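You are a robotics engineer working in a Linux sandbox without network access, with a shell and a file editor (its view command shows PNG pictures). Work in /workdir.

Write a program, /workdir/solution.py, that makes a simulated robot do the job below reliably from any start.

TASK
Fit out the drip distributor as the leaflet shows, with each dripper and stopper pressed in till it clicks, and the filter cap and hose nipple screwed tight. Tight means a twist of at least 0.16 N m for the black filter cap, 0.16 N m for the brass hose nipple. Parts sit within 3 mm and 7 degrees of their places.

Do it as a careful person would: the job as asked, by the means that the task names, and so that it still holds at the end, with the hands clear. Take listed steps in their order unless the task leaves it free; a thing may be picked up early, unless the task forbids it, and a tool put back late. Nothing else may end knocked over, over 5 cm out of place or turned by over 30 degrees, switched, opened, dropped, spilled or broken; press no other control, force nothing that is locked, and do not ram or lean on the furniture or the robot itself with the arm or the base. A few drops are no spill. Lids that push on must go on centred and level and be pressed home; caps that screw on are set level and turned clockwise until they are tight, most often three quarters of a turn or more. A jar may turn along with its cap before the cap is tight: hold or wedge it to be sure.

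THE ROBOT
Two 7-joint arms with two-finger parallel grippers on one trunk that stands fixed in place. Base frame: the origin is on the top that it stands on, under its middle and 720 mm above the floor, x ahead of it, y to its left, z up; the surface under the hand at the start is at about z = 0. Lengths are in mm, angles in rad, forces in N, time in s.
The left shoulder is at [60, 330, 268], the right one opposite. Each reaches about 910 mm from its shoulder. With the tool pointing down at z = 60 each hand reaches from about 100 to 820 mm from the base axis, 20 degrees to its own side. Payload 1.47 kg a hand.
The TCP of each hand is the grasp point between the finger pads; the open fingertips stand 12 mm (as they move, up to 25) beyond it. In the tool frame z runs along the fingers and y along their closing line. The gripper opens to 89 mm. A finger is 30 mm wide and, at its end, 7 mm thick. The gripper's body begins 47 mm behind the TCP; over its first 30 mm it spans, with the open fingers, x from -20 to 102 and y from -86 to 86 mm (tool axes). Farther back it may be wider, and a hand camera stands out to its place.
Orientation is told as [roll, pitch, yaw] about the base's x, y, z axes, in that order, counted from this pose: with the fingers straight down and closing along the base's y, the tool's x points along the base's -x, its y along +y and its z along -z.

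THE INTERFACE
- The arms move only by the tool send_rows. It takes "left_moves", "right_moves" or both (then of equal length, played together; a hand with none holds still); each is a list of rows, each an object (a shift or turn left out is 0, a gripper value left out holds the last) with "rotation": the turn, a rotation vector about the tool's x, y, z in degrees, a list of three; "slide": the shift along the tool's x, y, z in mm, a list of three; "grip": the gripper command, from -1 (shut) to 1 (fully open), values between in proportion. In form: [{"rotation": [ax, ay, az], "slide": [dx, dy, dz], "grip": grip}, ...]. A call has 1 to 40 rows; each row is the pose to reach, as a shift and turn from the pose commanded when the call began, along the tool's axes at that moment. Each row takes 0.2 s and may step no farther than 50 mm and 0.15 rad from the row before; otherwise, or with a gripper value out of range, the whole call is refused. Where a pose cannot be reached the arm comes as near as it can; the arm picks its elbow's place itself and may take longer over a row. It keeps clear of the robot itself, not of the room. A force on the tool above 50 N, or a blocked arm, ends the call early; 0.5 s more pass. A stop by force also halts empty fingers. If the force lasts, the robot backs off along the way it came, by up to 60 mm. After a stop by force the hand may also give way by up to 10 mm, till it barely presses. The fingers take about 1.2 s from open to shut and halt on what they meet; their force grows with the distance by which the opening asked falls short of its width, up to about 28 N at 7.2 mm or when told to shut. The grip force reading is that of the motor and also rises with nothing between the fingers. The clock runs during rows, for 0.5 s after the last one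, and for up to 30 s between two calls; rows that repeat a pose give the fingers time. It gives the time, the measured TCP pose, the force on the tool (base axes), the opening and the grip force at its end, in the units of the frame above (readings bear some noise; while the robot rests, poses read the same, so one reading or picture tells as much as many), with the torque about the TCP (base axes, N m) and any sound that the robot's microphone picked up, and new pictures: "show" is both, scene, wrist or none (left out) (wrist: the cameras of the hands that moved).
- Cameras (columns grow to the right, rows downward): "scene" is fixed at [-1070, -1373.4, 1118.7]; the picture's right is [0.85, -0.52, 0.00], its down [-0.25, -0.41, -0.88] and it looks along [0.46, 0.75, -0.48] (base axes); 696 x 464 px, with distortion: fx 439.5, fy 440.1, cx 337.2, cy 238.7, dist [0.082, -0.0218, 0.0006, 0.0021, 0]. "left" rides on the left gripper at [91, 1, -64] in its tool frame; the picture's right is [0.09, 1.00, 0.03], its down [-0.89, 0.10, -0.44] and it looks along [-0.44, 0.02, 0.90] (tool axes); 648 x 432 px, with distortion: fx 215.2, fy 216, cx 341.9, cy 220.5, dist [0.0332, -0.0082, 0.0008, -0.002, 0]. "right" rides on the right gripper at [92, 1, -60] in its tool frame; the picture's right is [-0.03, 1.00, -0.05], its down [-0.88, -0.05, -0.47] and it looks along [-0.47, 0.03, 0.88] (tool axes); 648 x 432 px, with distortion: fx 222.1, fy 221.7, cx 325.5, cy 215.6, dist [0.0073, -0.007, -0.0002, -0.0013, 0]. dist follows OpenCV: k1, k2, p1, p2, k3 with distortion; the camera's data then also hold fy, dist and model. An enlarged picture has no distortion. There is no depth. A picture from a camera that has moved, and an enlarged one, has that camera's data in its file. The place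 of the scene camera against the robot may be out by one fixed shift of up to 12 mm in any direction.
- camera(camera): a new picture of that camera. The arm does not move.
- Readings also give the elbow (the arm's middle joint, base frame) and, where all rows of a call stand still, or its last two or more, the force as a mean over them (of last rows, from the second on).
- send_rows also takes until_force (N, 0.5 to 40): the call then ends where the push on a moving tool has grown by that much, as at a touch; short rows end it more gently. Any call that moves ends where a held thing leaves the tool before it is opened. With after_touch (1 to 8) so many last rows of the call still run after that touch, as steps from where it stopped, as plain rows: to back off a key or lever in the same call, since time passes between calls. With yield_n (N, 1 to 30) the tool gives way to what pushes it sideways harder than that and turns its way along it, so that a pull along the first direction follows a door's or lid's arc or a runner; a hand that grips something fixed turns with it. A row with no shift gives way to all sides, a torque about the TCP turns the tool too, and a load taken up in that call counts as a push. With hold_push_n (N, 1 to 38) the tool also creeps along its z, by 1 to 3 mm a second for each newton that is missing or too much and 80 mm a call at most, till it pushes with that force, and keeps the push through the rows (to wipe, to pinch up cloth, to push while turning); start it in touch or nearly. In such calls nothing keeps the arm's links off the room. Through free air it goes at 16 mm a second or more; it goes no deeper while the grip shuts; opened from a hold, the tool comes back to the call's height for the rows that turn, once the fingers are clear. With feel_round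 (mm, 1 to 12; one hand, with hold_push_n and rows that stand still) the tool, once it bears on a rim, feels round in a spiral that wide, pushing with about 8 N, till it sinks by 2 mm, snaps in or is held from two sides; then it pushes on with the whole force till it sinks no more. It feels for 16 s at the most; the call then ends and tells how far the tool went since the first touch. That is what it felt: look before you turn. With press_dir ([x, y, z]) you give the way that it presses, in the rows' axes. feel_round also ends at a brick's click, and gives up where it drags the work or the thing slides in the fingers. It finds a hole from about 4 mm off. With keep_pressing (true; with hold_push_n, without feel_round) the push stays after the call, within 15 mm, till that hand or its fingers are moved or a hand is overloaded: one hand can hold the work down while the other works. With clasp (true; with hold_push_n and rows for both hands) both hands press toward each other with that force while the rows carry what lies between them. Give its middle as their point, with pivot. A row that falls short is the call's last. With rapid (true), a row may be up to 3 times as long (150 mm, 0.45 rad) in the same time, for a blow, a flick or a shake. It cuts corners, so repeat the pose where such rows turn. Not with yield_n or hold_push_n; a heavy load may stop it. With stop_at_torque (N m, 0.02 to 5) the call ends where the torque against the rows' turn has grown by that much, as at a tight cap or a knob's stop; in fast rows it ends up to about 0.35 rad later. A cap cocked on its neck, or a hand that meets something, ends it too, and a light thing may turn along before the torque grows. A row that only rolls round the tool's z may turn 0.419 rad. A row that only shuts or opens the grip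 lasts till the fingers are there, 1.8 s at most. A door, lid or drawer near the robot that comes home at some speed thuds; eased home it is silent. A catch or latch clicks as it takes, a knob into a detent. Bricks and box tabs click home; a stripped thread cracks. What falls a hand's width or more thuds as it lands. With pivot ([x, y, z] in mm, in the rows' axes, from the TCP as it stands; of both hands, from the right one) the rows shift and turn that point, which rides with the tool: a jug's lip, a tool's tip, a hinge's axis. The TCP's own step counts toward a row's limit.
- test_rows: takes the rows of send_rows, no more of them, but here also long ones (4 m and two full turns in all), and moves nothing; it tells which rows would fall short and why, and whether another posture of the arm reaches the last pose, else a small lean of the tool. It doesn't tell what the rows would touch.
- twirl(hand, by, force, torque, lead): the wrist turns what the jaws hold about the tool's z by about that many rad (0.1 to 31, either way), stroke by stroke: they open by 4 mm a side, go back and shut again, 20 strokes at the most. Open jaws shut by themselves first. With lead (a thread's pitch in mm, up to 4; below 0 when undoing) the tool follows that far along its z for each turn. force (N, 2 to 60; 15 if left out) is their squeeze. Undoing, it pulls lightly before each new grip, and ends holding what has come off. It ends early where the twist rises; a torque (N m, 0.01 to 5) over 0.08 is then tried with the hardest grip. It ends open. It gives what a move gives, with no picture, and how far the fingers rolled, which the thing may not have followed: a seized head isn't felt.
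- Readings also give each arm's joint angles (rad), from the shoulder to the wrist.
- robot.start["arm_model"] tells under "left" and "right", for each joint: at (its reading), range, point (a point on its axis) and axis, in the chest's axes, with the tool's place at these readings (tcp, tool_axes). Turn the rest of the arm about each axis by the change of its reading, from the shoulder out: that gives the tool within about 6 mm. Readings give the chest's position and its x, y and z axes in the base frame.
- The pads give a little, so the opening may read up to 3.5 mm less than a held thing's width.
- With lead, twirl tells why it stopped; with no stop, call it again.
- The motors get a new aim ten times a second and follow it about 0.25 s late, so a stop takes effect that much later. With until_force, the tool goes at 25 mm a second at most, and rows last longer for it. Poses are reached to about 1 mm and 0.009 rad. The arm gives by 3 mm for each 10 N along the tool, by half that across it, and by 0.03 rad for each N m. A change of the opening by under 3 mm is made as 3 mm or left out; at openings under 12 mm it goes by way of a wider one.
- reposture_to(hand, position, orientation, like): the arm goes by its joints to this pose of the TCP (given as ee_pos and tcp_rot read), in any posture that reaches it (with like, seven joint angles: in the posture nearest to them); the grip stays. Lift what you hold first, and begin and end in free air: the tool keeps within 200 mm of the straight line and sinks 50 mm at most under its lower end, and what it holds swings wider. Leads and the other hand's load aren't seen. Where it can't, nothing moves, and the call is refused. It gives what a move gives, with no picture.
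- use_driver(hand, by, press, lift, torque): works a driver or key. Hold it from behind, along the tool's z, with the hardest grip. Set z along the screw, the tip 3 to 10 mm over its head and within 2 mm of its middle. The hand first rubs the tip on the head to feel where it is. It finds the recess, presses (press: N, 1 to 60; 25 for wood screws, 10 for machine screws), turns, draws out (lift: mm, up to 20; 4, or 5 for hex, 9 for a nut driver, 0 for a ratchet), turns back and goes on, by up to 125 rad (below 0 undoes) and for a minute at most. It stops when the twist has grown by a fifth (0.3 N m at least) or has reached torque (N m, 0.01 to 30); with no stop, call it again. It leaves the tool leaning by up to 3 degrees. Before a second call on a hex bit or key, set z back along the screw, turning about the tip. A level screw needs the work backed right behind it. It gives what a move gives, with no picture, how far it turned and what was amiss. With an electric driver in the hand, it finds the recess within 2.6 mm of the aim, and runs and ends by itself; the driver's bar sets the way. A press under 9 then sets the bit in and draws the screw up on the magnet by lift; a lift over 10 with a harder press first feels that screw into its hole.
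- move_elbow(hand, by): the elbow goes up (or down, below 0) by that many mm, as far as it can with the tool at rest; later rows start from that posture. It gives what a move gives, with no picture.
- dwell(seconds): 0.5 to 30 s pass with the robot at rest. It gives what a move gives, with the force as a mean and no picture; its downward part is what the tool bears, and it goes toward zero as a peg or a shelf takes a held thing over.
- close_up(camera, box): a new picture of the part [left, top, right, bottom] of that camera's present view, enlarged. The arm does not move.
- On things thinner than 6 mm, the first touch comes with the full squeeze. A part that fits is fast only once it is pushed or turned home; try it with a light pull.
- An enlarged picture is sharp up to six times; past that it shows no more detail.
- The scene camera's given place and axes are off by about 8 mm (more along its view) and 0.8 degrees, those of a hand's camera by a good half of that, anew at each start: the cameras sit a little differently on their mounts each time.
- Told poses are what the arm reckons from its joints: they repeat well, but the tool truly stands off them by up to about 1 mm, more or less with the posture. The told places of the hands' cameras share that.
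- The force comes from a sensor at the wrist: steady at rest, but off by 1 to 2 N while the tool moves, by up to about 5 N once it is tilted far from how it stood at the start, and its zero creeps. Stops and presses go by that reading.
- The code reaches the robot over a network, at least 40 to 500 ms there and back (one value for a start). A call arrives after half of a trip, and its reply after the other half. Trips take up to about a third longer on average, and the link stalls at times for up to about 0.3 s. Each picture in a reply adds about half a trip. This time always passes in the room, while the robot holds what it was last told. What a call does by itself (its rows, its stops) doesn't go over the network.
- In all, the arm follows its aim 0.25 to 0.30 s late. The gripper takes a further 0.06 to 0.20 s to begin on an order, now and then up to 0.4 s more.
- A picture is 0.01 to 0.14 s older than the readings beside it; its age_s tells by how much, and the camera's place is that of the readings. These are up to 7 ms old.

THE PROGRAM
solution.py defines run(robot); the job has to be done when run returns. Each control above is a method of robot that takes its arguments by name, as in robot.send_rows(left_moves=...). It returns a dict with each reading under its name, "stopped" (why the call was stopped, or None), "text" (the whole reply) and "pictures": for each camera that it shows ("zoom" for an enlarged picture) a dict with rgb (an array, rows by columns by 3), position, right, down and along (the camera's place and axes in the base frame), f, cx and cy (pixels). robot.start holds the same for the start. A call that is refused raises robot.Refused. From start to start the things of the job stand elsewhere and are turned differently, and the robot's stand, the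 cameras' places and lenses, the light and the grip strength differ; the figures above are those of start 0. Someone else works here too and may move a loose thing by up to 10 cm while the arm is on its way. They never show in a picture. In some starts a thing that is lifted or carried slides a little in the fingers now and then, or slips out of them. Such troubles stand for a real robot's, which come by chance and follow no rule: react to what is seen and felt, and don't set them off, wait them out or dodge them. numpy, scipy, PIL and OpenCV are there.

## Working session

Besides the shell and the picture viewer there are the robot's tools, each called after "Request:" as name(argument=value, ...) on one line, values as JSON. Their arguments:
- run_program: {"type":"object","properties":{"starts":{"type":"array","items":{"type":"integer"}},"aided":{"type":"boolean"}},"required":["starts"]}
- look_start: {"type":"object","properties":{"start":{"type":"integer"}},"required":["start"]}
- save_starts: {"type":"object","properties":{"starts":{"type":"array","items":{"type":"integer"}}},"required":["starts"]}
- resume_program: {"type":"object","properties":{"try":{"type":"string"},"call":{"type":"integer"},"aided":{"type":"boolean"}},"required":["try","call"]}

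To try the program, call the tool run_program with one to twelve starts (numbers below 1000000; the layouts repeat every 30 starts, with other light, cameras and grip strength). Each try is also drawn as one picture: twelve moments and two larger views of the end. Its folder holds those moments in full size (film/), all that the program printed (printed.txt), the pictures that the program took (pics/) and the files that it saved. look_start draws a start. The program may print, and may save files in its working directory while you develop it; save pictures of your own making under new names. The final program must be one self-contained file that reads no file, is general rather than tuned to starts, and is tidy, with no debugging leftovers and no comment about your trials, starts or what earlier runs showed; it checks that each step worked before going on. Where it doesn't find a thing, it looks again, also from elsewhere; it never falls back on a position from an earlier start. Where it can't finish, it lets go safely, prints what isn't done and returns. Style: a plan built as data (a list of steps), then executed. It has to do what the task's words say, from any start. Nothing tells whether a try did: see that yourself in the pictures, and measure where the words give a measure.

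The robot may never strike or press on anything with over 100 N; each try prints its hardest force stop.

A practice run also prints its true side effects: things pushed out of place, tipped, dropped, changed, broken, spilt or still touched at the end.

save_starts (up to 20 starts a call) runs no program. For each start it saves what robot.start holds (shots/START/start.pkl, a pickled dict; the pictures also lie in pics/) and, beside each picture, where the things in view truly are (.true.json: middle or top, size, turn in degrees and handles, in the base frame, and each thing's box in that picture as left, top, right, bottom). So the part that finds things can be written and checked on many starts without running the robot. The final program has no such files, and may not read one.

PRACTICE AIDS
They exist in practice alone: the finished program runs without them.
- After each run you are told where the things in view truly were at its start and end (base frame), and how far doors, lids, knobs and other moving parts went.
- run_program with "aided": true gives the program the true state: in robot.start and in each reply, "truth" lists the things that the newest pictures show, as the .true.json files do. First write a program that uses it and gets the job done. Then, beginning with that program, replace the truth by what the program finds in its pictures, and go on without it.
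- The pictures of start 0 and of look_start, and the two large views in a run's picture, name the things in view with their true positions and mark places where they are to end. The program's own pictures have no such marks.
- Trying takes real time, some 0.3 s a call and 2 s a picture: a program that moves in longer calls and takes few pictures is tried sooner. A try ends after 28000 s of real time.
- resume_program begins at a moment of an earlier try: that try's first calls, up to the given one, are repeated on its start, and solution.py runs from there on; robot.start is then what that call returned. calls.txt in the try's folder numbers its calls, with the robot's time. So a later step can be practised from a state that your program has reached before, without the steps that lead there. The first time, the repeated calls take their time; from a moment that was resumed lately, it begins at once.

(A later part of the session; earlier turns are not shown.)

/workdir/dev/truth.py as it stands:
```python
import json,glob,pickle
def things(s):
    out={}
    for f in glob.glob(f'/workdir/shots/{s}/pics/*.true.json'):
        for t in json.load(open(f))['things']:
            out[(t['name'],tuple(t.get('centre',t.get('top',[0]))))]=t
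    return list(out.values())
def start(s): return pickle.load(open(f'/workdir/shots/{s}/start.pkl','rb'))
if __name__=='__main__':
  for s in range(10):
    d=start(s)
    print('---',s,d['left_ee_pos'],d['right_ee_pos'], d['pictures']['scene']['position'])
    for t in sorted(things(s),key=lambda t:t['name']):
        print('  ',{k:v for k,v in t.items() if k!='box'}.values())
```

```bash
cd /workdir; cat > dev/mont.py <<'E'
import sys,cv2,numpy as np
sys.path.insert(0,'dev')
from truth import *
for k in range(5):
    rows=[]
    for s in range(6*k,6*k+6):
        d=start(s)
        ims=[cv2.resize(d['pictures'][c]['rgb'][::-1,::-1] if c!='scene' else d['pictures'][c]['rgb'],(480,320),interpolation=cv2.INTER_AREA) for c in ('left','right','scene')]
        r=np.ascontiguousarray(np.hstack(ims)); cv2.putText(r,str(s),(5,30),0,1,(255,255,0),2)
        rows.append(r)
    cv2.imwrite(f'view/m{k}.jpg',np.vstack(rows)[:,:,::-1])
for s in range(30):
    d=start(s); T=things(s)
    P=np.array([t['centre'] for t in T if 'dripper' in t['name'] or 'stopper' in t['name']])
    print(s,d['left_ee_pos'],d['right_ee_pos'],len(P),P.min(0)[:2],P.max(0)[:2],[(t['name'][-6:],[int(x) for x in t['centre'][:2]],t['tilt']) for t in T if t['name'] in('black filter cap','mesh filter','brass hose nipple','drip distributor leaflet')], [t['tilt'] for t in T if ('dripper' in t['name'] or 'stopper' in t['name']) and t['tilt']!=90])
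print(set(t['name'] for s in range(30) for t in things(s)))
E
python3 dev/mont.py
```

```text
0 [318.2, -39.3, 371.3] [68.1, -730.5, 309.3] 8 [  62. -726.] [ 463. -518.] [('filter', [146, -143], 0), ('er cap', [164, -419], 0), ('nipple', [183, -299], 90)] [129, 129]
1 [342.0, 358.3, 341.7] [459.9, 53.9, 268.5] 8 [130. 107.] [491. 275.] [('filter', [382, 399], 0), ('er cap', [240, 804], 0), ('nipple', [418, 562], 90)] [129, 129]
2 [333.0, 493.8, 366.9] [462.2, 25.6, 294.1] 7 [ 57. 165.] [504. 214.] [('filter', [448, 392], 0), ('er cap', [136, 587], 0), ('nipple', [400, 455], 90), ('eaflet', [624, 508], 0)] []
3 [373.3, 520.6, 308.9] [389.0, 46.4, 330.3] 5 [47. 53.] [376. 205.] [('filter', [27, 549], 0), ('er cap', [203, 612], 0), ('nipple', [318, 520], 90), ('eaflet', [559, 468], 0)] []
4 [411.9, 490.7, 261.7] [389.3, 39.5, 326.8] 6 [10. 14.] [395. 190.] [('filter', [453, 586], 0), ('er cap', [403, 450], 0), ('nipple', [359, 373], 90), ('eaflet', [599, 310], 0)] []
5 [366.7, 540.2, 361.2] [388.2, 50.2, 277.0] 7 [79. 82.] [439. 268.] [('filter', [37, 523], 0), ('er cap', [345, 319], 0), ('nipple', [333, 494], 90), ('eaflet', [480, 548], 0)] []
6 [454.7, -88.3, 286.7] [68.2, -730.3, 326.8] 8 [ 112. -614.] [ 376. -423.] [('filter', [244, -32], 0), ('er cap', [401, -117], 0), ('eaflet', [588, -88], 0)] [128]
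7 [360.1, 152.8, 313.5] [361.4, -150.1, 335.2] 8 [  10. -254.] [380. -75.] [('filter', [249, 170], 0), ('er cap', [28, 197], 0), ('nipple', [302, 273], 90), ('eaflet', [548, 181], 0)] []
8 [389.5, -38.4, 294.6] [187.1, -710.0, 216.2] 8 [  91. -615.] [ 377. -431.] [('filter', [185, -97], 0), ('nipple', [331, -152], 90), ('eaflet', [589, -118], 0)] []
9 [460.3, -49.0, 234.3] [68.1, -730.0, 279.0] 8 [ -21. -608.] [ 345. -431.] [('filter', [177, 66], 0), ('er cap', [328, -113], 0), ('nipple', [308, -205], 90), ('eaflet', [592, -254], 0)] [0]
10 [398.3, 501.6, 281.9] [503.9, 7.2, 272.7] 6 [133.  51.] [487. 263.] [('filter', [231, 684], 0), ('er cap', [446, 519], 0), ('eaflet', [648, 443], 0)] []
11 [406.1, 491.1, 328.3] [389.5, 46.1, 280.7] 8 [ 69. 119.] [475. 287.] [('er cap', [418, 551], 0), ('eaflet', [638, 494], 0)] []
12 [388.4, -51.0, 284.8] [68.2, -730.2, 317.3] 8 [  64. -701.] [ 432. -486.] [('filter', [155, -253], 0), ('er cap', [351, -214], 0), ('nipple', [96, -112], 90), ('eaflet', [576, -233], 0)] []
13 [390.2, -34.4, 321.7] [356.6, -532.1, 347.1] 8 [ 273. -510.] [ 485. -319.] [('filter', [134, -12], 0), ('er cap', [443, -201], 0), ('nipple', [365, -112], 90), ('eaflet', [626, -128], 0)] []
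14 [384.0, -75.4, 304.6] [68.4, -730.5, 323.4] 8 [  66. -554.] [ 438. -360.] [('filter', [428, 64], 0), ('er cap', [145, 37], 0), ('nipple', [152, -187], 90), ('eaflet', [579, -148], 0)] []
15 [385.6, -65.2, 291.2] [68.2, -730.6, 291.6] 8 [  31. -699.] [ 413. -507.] [('filter', [268, -98], 0), ('er cap', [49, -237], 0), ('nipple', [434, -324], 90), ('eaflet', [600, -280], 0)] [129, 129]
16 [358.4, 466.6, 332.0] [386.0, 66.5, 352.6] 8 [  2. 100.] [442. 267.] [('filter', [82, 736], 0), ('er cap', [326, 477], 0), ('nipple', [367, 337], 90), ('eaflet', [551, 503], 0)] [23]
17 [386.4, -63.2, 332.7] [68.1, -730.4, 341.5] 8 [  56. -603.] [ 451. -417.] [('filter', [156, -198], 0), ('er cap', [406, -224], 0), ('nipple', [73, -108], 90), ('eaflet', [630, -194], 0)] []
18 [398.5, 501.7, 302.2] [462.8, 1.2, 262.6] 7 [93. 39.] [512. 237.] [('filter', [169, 612], 0), ('er cap', [407, 463], 0), ('nipple', [351, 502], 90), ('eaflet', [582, 465], 0)] [129]
19 [373.4, 412.5, 333.6] [386.1, 66.1, 345.2] 7 [249. 114.] [495. 287.] [('filter', [317, 698], 0), ('er cap', [143, 520], 0), ('nipple', [469, 453], 90), ('eaflet', [672, 438], 0)] []
20 [372.9, 500.4, 324.9] [460.6, 46.4, 253.5] 7 [111. -59.] [426. 167.] [('filter', [441, 348], 0), ('er cap', [395, 430], 0), ('nipple', [467, 446], 90), ('eaflet', [654, 277], 0)] []
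21 [383.7, -77.1, 300.3] [68.8, -730.4, 307.0] 8 [  44. -602.] [ 416. -406.] [('filter', [124, -133], 0), ('er cap', [336, -98], 0), ('nipple', [189, -50], 90), ('eaflet', [554, -215], 0)] [128]
22 [382.7, 513.6, 296.5] [386.2, 64.3, 324.9] 8 [62. 63.] [502. 230.] [('filter', [449, 624], 0), ('er cap', [169, 598], 0), ('nipple', [375, 455], 90), ('eaflet', [641, 460], 0)] []
23 [318.0, -38.5, 367.3] [68.7, -730.5, 288.4] 8 [  19. -707.] [ 395. -530.] [('filter', [245, -108], 0), ('er cap', [345, -384], 0), ('nipple', [281, -207], 90)] []
24 [68.2, 730.5, 298.2] [461.9, 0.4, 306.8] 7 [35. 34.] [384. 243.] [('filter', [341, 567], 0), ('er cap', [82, 442], 0), ('nipple', [303, 512], 90)] []
25 [363.3, 527.6, 316.4] [390.2, 38.5, 277.0] 6 [ 3. 92.] [456. 277.] [('filter', [176, 774], 0), ('er cap', [362, 564], 0), ('nipple', [105, 727], 90), ('eaflet', [597, 482], 0)] [22]
26 [463.0, -9.4, 364.3] [68.6, -730.3, 367.2] 8 [ 136. -695.] [ 500. -520.] [('filter', [211, -126], 0), ('er cap', [417, -181], 0), ('nipple', [363, -278], 90), ('eaflet', [572, -216], 0)] [129]
27 [383.9, 505.6, 319.1] [462.1, 27.0, 326.5] 6 [72. 99.] [442. 206.] [('filter', [198, 301], 0), ('er cap', [178, 556], 0), ('nipple', [390, 401], 90), ('eaflet', [614, 305], 0)] [129]
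28 [462.3, -26.4, 295.1] [68.2, -730.7, 358.7] 8 [ 145. -587.] [ 462. -418.] [('filter', [217, 25], 0), ('er cap', [53, -193], 0), ('nipple', [429, -214], 90), ('eaflet', [611, -99], 0)] []
29 [462.0, -28.2, 350.2] [68.5, -730.4, 344.7] 8 [ 122. -549.] [ 450. -365.] [('filter', [198, 26], 0), ('er cap', [101, -162], 0), ('nipple', [383, -56], 90), ('eaflet', [607, -209], 0)] [129, 129]
{'black filter cap', 'brass hose nipple', 'pump piston leaflet', 'steel hoop', 'mesh filter', 'black piston nut', 'red yoke', 'brass spreader', 'drip distributor leaflet', 'split leather', 'new leather', 'blue dripper', 'red dripper', 'pressing plate', 'white stopper', 'green dripper', 'red valve disc'}
```

View /workdir/view/m1.jpg

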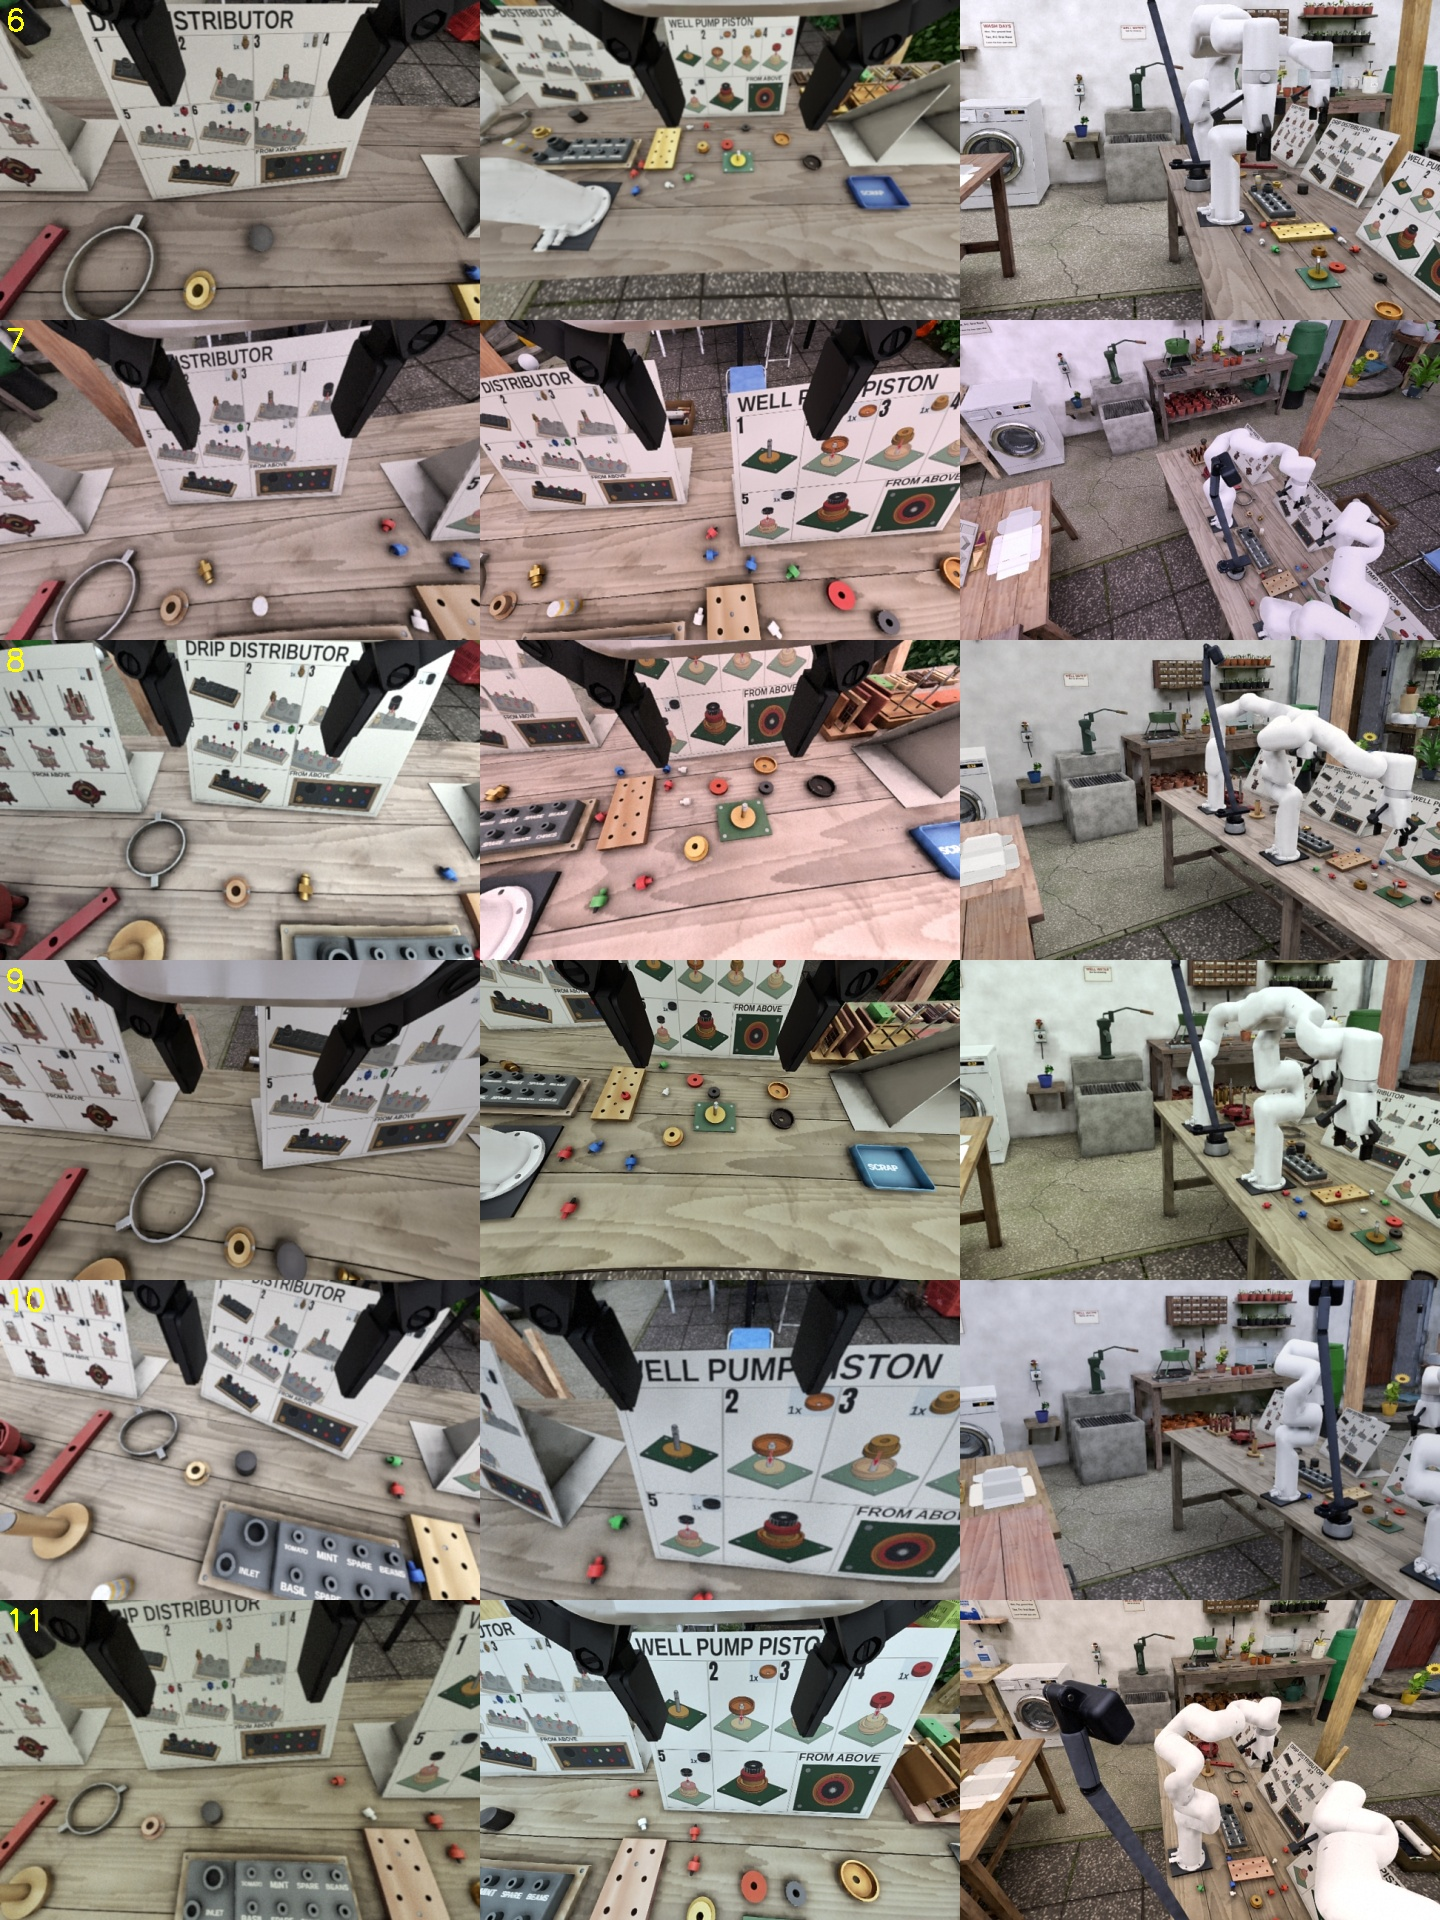

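```bash
cd /workdir; cat > solution.py <<'E'
import numpy as np, cv2, pickle
def run(robot):
    print(robot.start.get('truth'))
    print([m for m in dir(robot) if not m.startswith('_')])
    r=robot.send_rows(left_moves=[{"slide":[0,10*i/4,-40*i/4],"rotation":[0,-3*i,0]} for i in range(1,5)],show='wrist')
    print(r['text'])
    print({k:v for k,v in r.items() if k not in('pictures','text')})
    for i,b in enumerate([[180,180,460,367],[180,260,460,432]]):
        r=robot.close_up(camera='left',box=b)
        print(r['text'],{k:(v if k!='rgb' else v.shape) for k,v in r['pictures']['zoom'].items()}, r.keys())
E
```

```text
(no output)
```

Request:
run_program(starts=[7], aided=true)

```text
start 7: the program ran to its end; ended at 2 s after 3 calls; force stops 0; side effects: none; picture: runs/004_start7/film.png
truly, at the start (base frame, mm): mesh filter middle [249.0, 170.0, 25.0], turned -21.0 degrees; red dripper middle [380.0, -94.0, 8.0], turned 45.0 degrees; green dripper middle [303.0, -254.0, 9.0], turned 126.0 degrees; white stopper middle [234.0, -75.0, 7.0], turned -15.0 degrees; red dripper middle [130.0, -77.0, 9.0], turned 97.0 degrees; blue dripper middle [314.0, -175.0, 9.0], turned -20.0 degrees; white stopper middle [215.0, -207.0, 7.0], turned 150.0 degrees; red dripper middle [10.0, -183.0, 9.0], turned 76.0 degrees; blue dripper middle [334.0, -92.0, 9.0], turned -80.0 degrees; black filter cap middle [28.0, 197.0, 17.0], turned 35.0 degrees; brass hose nipple middle [302.0, 273.0, 11.0], turned -60.0 degrees; drip distributor leaflet middle [548.0, 181.0, 129.0], turned -90.0 degrees; pump piston leaflet middle [458.0, -355.0, 129.0], turned -86.0 degrees; red valve disc middle [266.0, -331.0, 4.0], turned -58.0 degrees; brass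 spreader middle [155.0, -228.0, 9.0], turned -119.0 degrees; black piston nut middle [228.0, -391.0, 6.0], turned -100.0 degrees
truly, at the end (base frame, mm): mesh filter middle [249.0, 170.0, 25.0], turned -21.0 degrees; red dripper middle [380.0, -94.0, 8.0], turned 45.0 degrees; green dripper middle [303.0, -254.0, 9.0], turned 126.0 degrees; white stopper middle [234.0, -75.0, 7.0], turned -15.0 degrees; red dripper middle [130.0, -77.0, 9.0], turned 97.0 degrees; blue dripper middle [314.0, -175.0, 9.0], turned -20.0 degrees; white stopper middle [215.0, -207.0, 7.0], turned 150.0 degrees; red dripper middle [10.0, -183.0, 9.0], turned 76.0 degrees; blue dripper middle [334.0, -92.0, 9.0], turned -80.0 degrees; black filter cap middle [28.0, 197.0, 17.0], turned 35.0 degrees; brass hose nipple middle [302.0, 273.0, 11.0], turned -60.0 degrees; drip distributor leaflet middle [548.0, 181.0, 129.0], turned -90.0 degrees; pump piston leaflet middle [458.0, -355.0, 129.0], turned -86.0 degrees; red valve disc middle [266.0, -331.0, 4.0], turned -58.0 degrees; brass spreader middle [155.0, -228.0, 9.0], turned -119.0 degrees; black piston nut middle [228.0, -391.0, 6.0], turned -100.0 degrees
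 dripper', 'centre': [130.0, -77.0, 9.0], 'size': [19.0, 19.0, 32.0], 'yaw': 97.0, 'tilt': 90, 'foot_top_z': [-1.0, 18.0]}, {'name': 'blue dripper', 'centre': [314.0, -175.0, 9.0], 'size': [19.0, 19.0, 32.0], 'yaw': -20.0, 'tilt': 90, 'foot_top_z': [-1.0, 18.0]}, {'name': 'white stopper', 'centre': [215.0, -207.0, 7.0], 'size': [16.0, 16.0, 23.0], 'yaw': 150.0, 'tilt': 90, 'foot_top_z': [-1.0, 14.0]}, {'name': 'red dripper', 'centre': [10.0, -183.0, 9.0], 'size': [19.0, 19.0, 32.0], 'yaw': 76.0, 'tilt': 90, 'foot_top_z': [-1.0, 18.0]}, {'name': 'blue dripper', 'centre': [334.0, -92.0, 9.0], 'size': [19.0, 19.0, 32.0], 'yaw': -80.0, 'tilt': 90, 'foot_top_z': [-1.0, 18.0]}, {'name': 'black filter cap', 'centre': [28.0, 197.0, 17.0], 'size': [42.0, 42.0, 37.0], 'yaw': 35.0, 'tilt': 0, 'foot_top_z': [-1.0, 36.0]}, {'name': 'brass hose nipple', 'centre': [302.0, 273.0, 11.0], 'size': [27.0, 24.0, 44.0], 'yaw': -60.0, 'tilt': 90, 'foot_top_z': [-1.0, 22.0]}, {'name': 'drip distributor leaflet', 'centre': [548.0, 181.0, 129.0], 'size': [413.0, 189.0, 261.0], 'yaw': -90.0, 'tilt': 0, 'foot_top_z': [-1.0, 260.0]}, {'name': 'pump piston leaflet', 'centre': [458.0, -355.0, 129.0], 'size': [413.0, 189.0, 261.0], 'yaw': -86.0, 'tilt': 0, 'foot_top_z': [-1.0, 260.0]}, {'name': 'red valve disc', 'centre': [266.0, -331.0, 4.0], 'size': [43.0, 43.0, 10.0], 'yaw': -58.0, 'tilt': 0, 'foot_top_z': [-1.0, 9.0]}, {'name': 'brass spreader', 'centre': [155.0, -228.0, 9.0], 'size': [45.0, 45.0, 20.0], 'yaw': -119.0, 'tilt': 0, 'foot_top_z': [-1.0, 19.0]}, {'name': 'black piston nut', 'centre': [228.0, -391.0, 6.0], 'size': [31.0, 31.0, 15.0], 'yaw': -100.0, 'tilt': 0, 'foot_top_z': [-1.0, 14.0]}]}
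2.34 times; it has an f, cx and cy of its own {'position': array([261.7, 168.5, 398.2]), 'right': array([-0.0094,  0.9965,  0.0837]), 'down': array([ 0.728 , -0.0505,  0.6837]), 'along': array([ 0.6855,  0.0673, -0.725 ]), 'f': 547.2, 'cx': 306.3, 'cy': 75.7, 'age_s': 0.02, 'rgb': (436, 648, 3)} dict_keys(['stopped', 'text', '2.34 times; it has an f, cx and cy of its own', 'truth', 'pictures'])
2.34 times; it has an f, cx and cy of its own {'position': array([261.8, 168.4, 398.2]), 'right': array([-0.0094,  0.9965,  0.0837]), 'down': array([ 0.7282, -0.0506,  0.6835]), 'along': array([ 0.6854,  0.0673, -0.7251]), 'f': 547.7, 'cx': 306.3, 'cy': -70.2, 'age_s': 0.027, 'rgb': (436, 648, 3)} dict_keys(['stopped', 'text', '2.34 times; it has an f, cx and cy of its own', 'truth', 'pictures'])
```

```bash
cd /workdir; ls -R runs/004_start7; cut -c1-600 runs/004_start7/printed.txt | sed -n 2,30p; cat runs/004_start7/calls.txt | cut -c1-300; python3 -c "
import cv2,glob,numpy as np
fs=sorted(glob.glob('runs/004_start7/pics/*zoom*.png'));print(fs)
cv2.imwrite('view/a.png',cv2.resize(np.vstack([cv2.imread(f)[::-1,::-1] for f in fs[::-1]]),None,fx=2,fy=2,interpolation=cv2.INTER_CUBIC))"
```

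```text
runs/004_start7:
calls.txt
film
film.png
pics
printed.txt
solution.py

runs/004_start7/film:
00_0s.png
01_0s.png
02_0s.png
03_0s.png
04_0s.png
05_0s.png
06_2s.png
07_2s.png
08_2s.png
09_2s.png
10_2s.png
11_2s.png

runs/004_start7/pics:
000_left.json
000_left.png
000_right.json
000_right.png
000_scene.json
000_scene.png
001_left.json
001_left.png
002_zoom.json
002_zoom.png
003_zoom.json
003_zoom.png
['Refused', 'start']
clock: 1.4
left_ee_pos: [359.9, 162.7, 353.7]
left_tcp_rot: [0.0, -0.211, 0.003]
left_contact_force: [0.0, -0.3, 0.3]
left_torque: [0.04, 0.02, 0.0]
left_width: 88.8
left_grip_force: 0.0
left_joint angles: [0.965, -0.635, -0.267, 2.267, -0.307, 1.342, -2.353]
left_elbow: [-4.0, 447.1, 534.0]
right_ee_pos: [361.4, -150.1, 335.1]
right_tcp_rot: [0.0, 0.0, 0.002]
right_contact_force: [-0.1, -0.1, 0.0]
right_torque: [0.01, -0.01, 0.0]
right_width: 88.8
right_grip_force: 0.0
right_joint angles: [1.061, -0.48, -0.403, 2.147, -0.183, 1.443, -2.419]
right_elbow: [33.1, -421.0, 549.9]
left joints allow a turn about the tool's z of: [1.745, -6.283]
chest position: [0.1, -0.0, 268.0]
chest axes: [[1.0, 0.0, 0.0], [0.0, 1.0, 0.0], [0.0, 0.0, 1.0]]
{'stopped': None, 'clock': 1.4, 'left_ee_pos': [359.9, 162.7, 353.7], 'left_tcp_rot': [0.0, -0.211, 0.003], 'left_contact_force': [0.0, -0.3, 0.3], 'left_torque': [0.04, 0.02, 0.0], 'left_width': 88.8, 'left_grip_force': 0.0, 'left_joint angles': [0.965, -0.635, -0.267, 2.267, -0.307, 1.342, -2.353], 'left_elbow': [-4.0, 447.1, 534.0], 'right_ee_pos': [361.4, -150.1, 335.1], 'right_tcp_rot': [0.0, 0.0, 0.002], 'right_contact_force': [-0.1, -0.1, 0.0], 'right_torque': [0.01, -0.01, 0.0], 'right_width': 88.8, 'right_grip_force': 0.0, 'right_joint angles': [1.061, -0.48, -0.403, 2.147, -0.183, 1.
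2.34 times; it has an f, cx and cy of its own {'position': array([261.7, 168.5, 398.2]), 'right': array([-0.0094,  0.9965,  0.0837]), 'down': array([ 0.728 , -0.0505,  0.6837]), 'along': array([ 0.6855,  0.0673, -0.725 ]), 'f': 547.2, 'cx': 306.3, 'cy': 75.7, 'age_s': 0.02, 'rgb': (436, 648, 3)} dict_keys(['stopped', 'text', '2.34 times; it has an f, cx and cy of its own', 'truth', 'pictures'])
2.34 times; it has an f, cx and cy of its own {'position': array([261.8, 168.4, 398.2]), 'right': array([-0.0094,  0.9965,  0.0837]), 'down': array([ 0.7282, -0.0506,  0.6835]), 'along': array([ 0.6854,  0.0673, -0.7251]), 'f': 547.7, 'cx': 306.3, 'cy': -70.2, 'age_s': 0.027, 'rgb': (436, 648, 3)} dict_keys(['stopped', 'text', '2.34 times; it has an f, cx and cy of its own', 'truth', 'pictures'])
1 1.4 s send_rows
2 1.7 s close_up
3 1.9 s close_up
['runs/004_start7/pics/002_zoom.png', 'runs/004_start7/pics/003_zoom.png']
```

View /workdir/view/a.png

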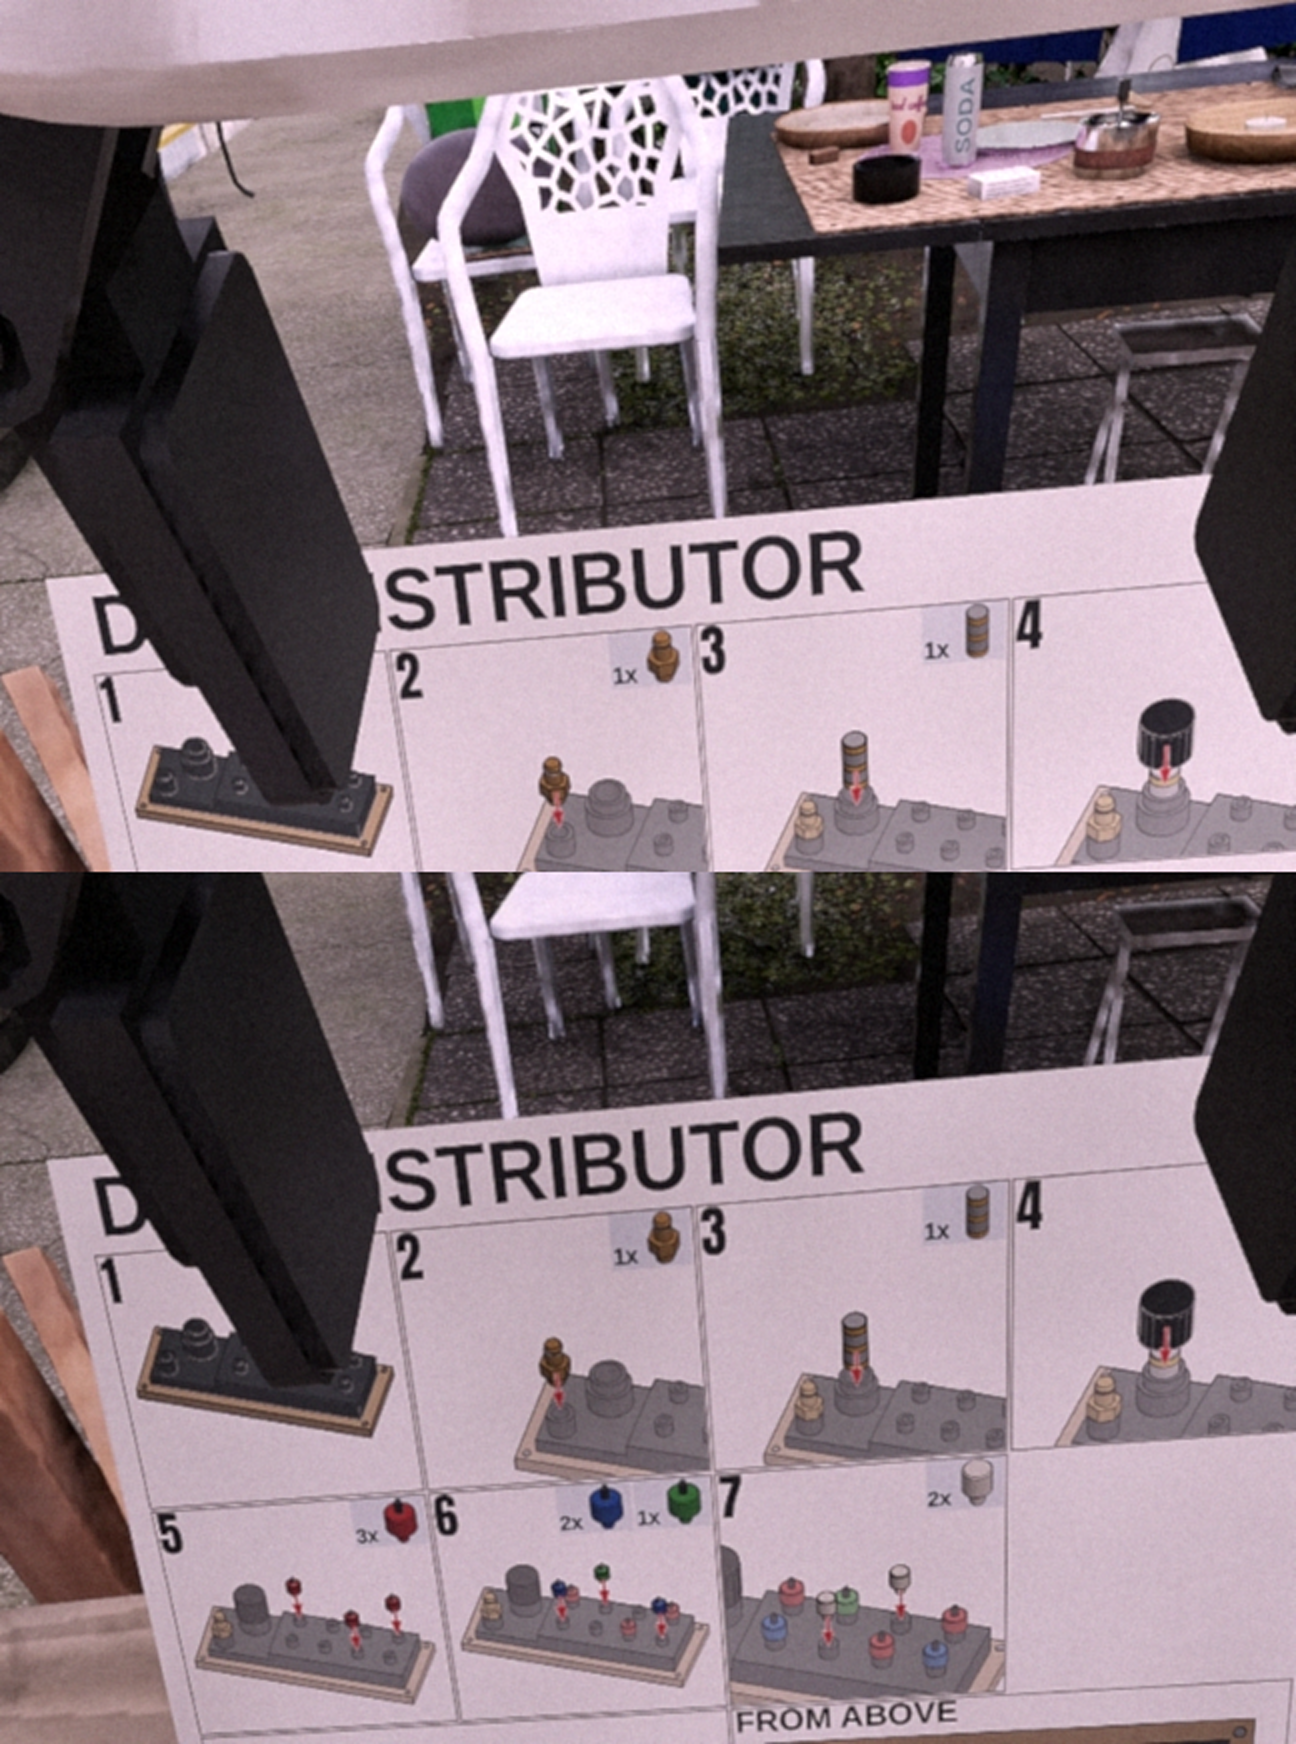

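View /workdir/runs/004_start7/film.png

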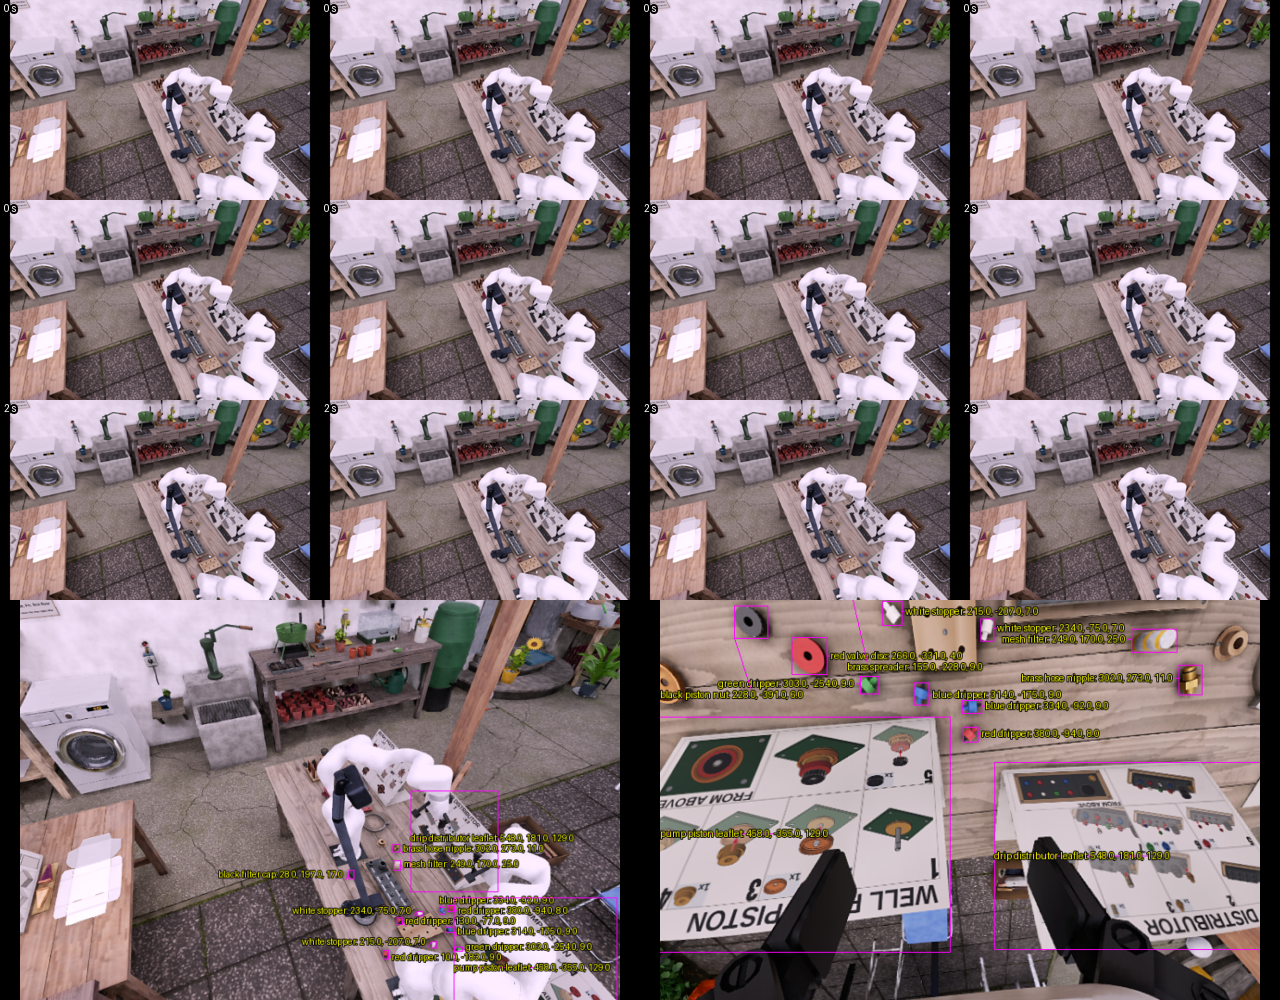

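```bash
cd /workdir; cat > dev/xlib.py <<'E'
import numpy as np, cv2, pickle, time
from scipy.spatial.transform import Rotation as Rot
R0=np.diag([-1.,1,-1])
def Rz(a): return Rot.from_euler('z',a,degrees=True).as_matrix()
def Ry(a): return Rot.from_euler('y',a,degrees=True).as_matrix()
def Rx(a): return Rot.from_euler('x',a,degrees=True).as_matrix()
def ori(yaw,tilt=0,roll=0):
    "tilt>0: fingers point towards the yaw direction (camera high)"
    return Rz(yaw)@Ry(-tilt)@Rx(roll)@R0
class X:
    def __init__(s,robot):
        s.rb=robot; s.r=dict(robot.start); s.n=0; s.log=[]; s.truth={}; s.t0=time.time()
    def call(s,name,**kw):
        r=getattr(s.rb,name)(**kw); s.n+=1
        if 'left_ee_pos' in r or 'right_ee_pos' in r: s.r.update(r)
        s.log.append((s.n,name,kw,{k:v for k,v in r.items() if k!='pictures'},{k:v for k,v in s.r.items() if k not in('pictures','text','truth')}))
        pickle.dump(s.log,open('log.pkl','wb'))
        return r
    def pose(s,h):
        return np.array(s.r[h+'_ee_pos']),Rot.from_euler('xyz',s.r[h+'_tcp_rot']).as_matrix()@R0
    def rows(s,h,p,R=None,step=40,ang=.13,grip=None):
        p0,Ra=s.pose(h)
        if R is None: R=Ra
        d=Ra.T@(np.array(p)-p0); rv=Rot.from_matrix(Ra.T@R).as_rotvec()
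        n=int(max(1,np.ceil(np.linalg.norm(d)/step),np.ceil(np.linalg.norm(rv)/ang)))
        rows=[{'slide':(d*i/n).tolist(),'rotation':np.degrees(rv*i/n).tolist()} for i in range(1,n+1)]
        if grip is not None:
            for r in rows: r['grip']=grip
        return rows
    def move(s,h,p,R=None,step=40,ang=.13,grip=None,v=False,**kw):
        r=s.call('send_rows',**{h+'_moves':s.rows(h,p,R,step,ang,grip)},**kw)
        if v or r['stopped'] or np.linalg.norm(s.pose(h)[0]-p)>2: s.show(h,r)
        return r
    def show(s,h,r):
        o='right' if h=='left' else 'left'
        print(s.n,' | '.join(l.replace(h+'_','') for l in r['text'].split('\n') if not l.startswith((o,'chest',h+'_elbow',h+' joints allow'))))
    def grip(s,h,w):
        return s.call('send_rows',**{h+'_moves':[{'grip':float(np.clip(w/88.8*2-1,-1,1))}]})
    def pic(s,h):
        s.last=s.call('camera',camera=h)['pictures'][h]; return s.last
    def zoom(s,h,P,z=6):
        c=s.rb.start['pictures'][h]
        p0=np.array(s.rb.start[h+'_ee_pos']);Ra=Rot.from_euler('xyz',s.rb.start[h+'_tcp_rot']).as_matrix()@R0
        p,R=s.pose(h)
        Q=Ra@(R.T@(np.array(P)-p))+p0-c['position']
        q=np.array([c['right']@Q,c['down']@Q,c['along']@Q])
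        u=c['cx']+c['f']*q[0]/q[2]; v=c['cy']+c['f']*q[1]/q[2]
        w,hh=324/z,216/z
        u=np.clip(u,w,648-w);v=np.clip(v,hh,432-hh)
        return s.call('close_up',camera=h,box=[int(u-w),int(v-hh),int(u+w),int(v+hh)])['pictures']['zoom']
E
cat > dev/x1.py <<'E'
def run(robot):
    x=X(robot); h='left'
    D=np.array([290,-360,40.])
    def look(P,yaw,tilt,dist):
        R=ori(yaw,tilt); d=R@np.array([-.44,0,.9]); c=np.array(P)-d*dist
        x.move(h,c-R@np.array([91,0,-62]),R,v=True)
    t=time.time()
    look(D,-60,-26,260); x.pic(h); print(time.time()-t)
    look(D,0,-26,230); x.pic(h); x.zoom(h,D,1.7);print(time.time()-t)
    x.zoom(h,D+[0,110,0],3)
    look(D,-150,-20,250); x.pic(h);
    look(D+[0,60,0],-90,20,230); x.pic(h);x.zoom(h,D+[0,110,0],3);x.zoom(h,[183,-299,12],6);x.zoom(h,[164,-419,20],6)
    look([183,-299,12],-120,-15,200); x.zoom(h,[183,-299,12],6);x.pic(h)
    look([146,-143,28],-120,20,220); x.zoom(h,[146,-143,28],6);x.pic(h)
    x.move(h,[300,0,300],ori(0))
    h='right'
    look([200,-670,10],-30,-26,190); x.pic(h)
    for P in ([232,-726,10],[192,-650,12],[118,-653,8],[259,-545,12]): x.zoom(h,P,6)
    look([320,-590,10],-30,-26,220); x.pic(h); x.zoom(h,[320,-590,10],2)
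    look([200,-670,10],-30,-0,220)
    for w in (88.8,40,20,0):
        x.show(h,x.grip(h,w)); x.call('close_up',camera=h,box=[130,230,520,432])
    print(time.time()-t)
E
cat dev/xlib.py dev/x1.py > solution.py
```

```text
(no output)
```

Request:
run_program(starts=[0], aided=true)

```text
start 0: the program ran to its end; ended at 31 s after 38 calls; force stops 0; side effects: none; picture: runs/005_start0/film.png
truly, at the start (base frame, mm): mesh filter middle [146.0, -143.0, 28.0], turned -177.0 degrees; red dripper middle [232.0, -726.0, 10.0], turned 132.0 degrees; green dripper middle [390.0, -518.0, 10.0], turned -103.0 degrees; white stopper middle [118.0, -653.0, 8.0], turned -164.0 degrees; red dripper middle [62.0, -598.0, 10.0], turned 45.0 degrees; blue dripper middle [406.0, -671.0, 10.0], turned -113.0 degrees; white stopper middle [463.0, -687.0, 8.0], turned -175.0 degrees; red dripper middle [192.0, -650.0, 12.0], turned -96.0 degrees; blue dripper middle [259.0, -545.0, 12.0], turned 175.0 degrees; black filter cap middle [164.0, -419.0, 20.0], turned 86.0 degrees; brass hose nipple middle [183.0, -299.0, 12.0], turned -159.0 degrees; pressing plate middle [245.0, -13.0, 48.0], turned -111.0 degrees; steel hoop middle [417.0, 14.0, 8.0], turned -38.0 degrees; brass spreader middle [327.0, -708.0, 10.0], turned -65.0 degrees; red yoke middle [303.0, 139.0, 8.0], turned 4.0 degrees
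truly, at the end (base frame, mm): mesh filter middle [146.0, -143.0, 28.0], turned -177.0 degrees; red dripper middle [232.0, -726.0, 10.0], turned 132.0 degrees; green dripper middle [390.0, -518.0, 10.0], turned -103.0 degrees; white stopper middle [118.0, -653.0, 8.0], turned -164.0 degrees; red dripper middle [62.0, -598.0, 10.0], turned 45.0 degrees; blue dripper middle [406.0, -671.0, 10.0], turned -113.0 degrees; white stopper middle [463.0, -687.0, 8.0], turned -175.0 degrees; red dripper middle [192.0, -650.0, 12.0], turned -96.0 degrees; blue dripper middle [259.0, -545.0, 12.0], turned 175.0 degrees; black filter cap middle [164.0, -419.0, 20.0], turned 86.0 degrees; brass hose nipple middle [183.0, -299.0, 12.0], turned -159.0 degrees; brass spreader middle [327.0, -708.0, 10.0], turned -65.0 degrees; pressing plate middle [245.0, -13.0, 48.0], turned -111.0 degrees; red valve disc middle [433.0, -758.0, 5.0], turned -132.0 degrees; black piston nut middle [383.0, -864.0, 7.0], turned -109.0 degrees; red yoke middle [303.0, 139.0, 8.0], turned 4.0 degrees
87 rad)
17 clock: 13.6 | ee_pos: [232.3, -275.4, 151.9] | tcp_rot: [0.038, -0.073, -1.824] | contact_force: [-0.1, 0.1, 0.1] | torque: [-0.01, -0.02, 0.0] | width: 88.8 | grip_force: 0.1 | joint angles: [0.442, 1.306, 1.616, 1.447, -1.358, 1.576, -3.061] | left hand out of reach, approached as far as the arm can: row 1 (row 1: the arm would meet the other arm; short by 34.0 mm and 0.07 rad)
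20 clock: 17.9 | ee_pos: [299.1, 0.4, 297.8] | tcp_rot: [-0.005, 0.005, 0.002] | contact_force: [0.1, -0.5, 0.0] | torque: [0.07, 0.0, 0.01] | width: 88.8 | grip_force: 0.0 | joint angles: [-0.504, 1.079, 2.094, 2.012, -0.888, 1.761, -1.426]
21 clock: 20.0 | ee_pos: [247.9, -697.8, 104.6] | tcp_rot: [0.002, 0.456, -0.524] | contact_force: [0.3, 0.2, 0.2] | torque: [-0.04, 0.01, 0.03] | width: 88.8 | grip_force: 0.1 | joint angles: [-1.232, 0.302, 0.257, 2.021, -0.279, 1.258, 2.838]
27 clock: 22.8 | ee_pos: [366.0, -616.5, 135.6] | tcp_rot: [-0.004, 0.452, -0.527] | contact_force: [-0.3, -0.3, -0.1] | torque: [0.03, -0.04, -0.02] | width: 88.8 | grip_force: 0.1 | joint angles: [-0.99, 0.309, 0.311, 1.915, -0.164, 1.386, 3.063]
30 clock: 25.1 | ee_pos: [195.0, -667.3, 145.7] | tcp_rot: [0.003, -0.005, -0.523] | contact_force: [-0.2, -0.2, -0.1] | torque: [0.03, -0.02, 0.0] | width: 88.8 | grip_force: 0.1 | joint angles: [-1.22, -0.241, 0.026, 2.548, 0.016, 0.831, 2.461]
31 clock: 26.0 | ee_pos: [195.3, -667.2, 145.3] | tcp_rot: [0.002, -0.001, -0.524] | contact_force: [0.0, 0.2, 0.1] | mean force: [0.02, 0.21, 0.01] | torque: [-0.03, 0.0, 0.0] | width: 88.8 | grip_force: 0.0 | joint angles: [-1.22, -0.239, 0.03, 2.548, 0.012, 0.833, 2.466]
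33 clock: 27.9 | ee_pos: [195.4, -667.2, 145.3] | tcp_rot: [0.002, -0.001, -0.524] | contact_force: [0.0, 0.1, 0.0] | mean force: [0.03, 0.22, 0.0] | torque: [-0.03, 0.0, 0.0] | width: 40.0 | grip_force: 0.1 | joint angles: [-1.22, -0.239, 0.03, 2.548, 0.012, 0.833, 2.466]
35 clock: 29.6 | ee_pos: [195.4, -667.2, 145.3] | tcp_rot: [0.002, -0.001, -0.524] | contact_force: [0.0, 0.2, 0.0] | mean force: [0.01, 0.22, -0.01] | torque: [-0.03, 0.01, 0.0] | width: 20.0 | grip_force: 0.1 | joint angles: [-1.22, -0.239, 0.03, 2.548, 0.012, 0.833, 2.466]
37 clock: 31.1 | ee_pos: [195.4, -667.2, 145.3] | tcp_rot: [0.002, -0.001, -0.524] | contact_force: [0.1, 0.2, 0.1] | mean force: [0.01, 0.22, -0.01] | torque: [-0.03, 0.01, -0.01] | width: 0.0 | grip_force: 21.9 | joint angles: [-1.22, -0.239, 0.03, 2.548, 0.012, 0.833, 2.466]
29.42988657951355
```

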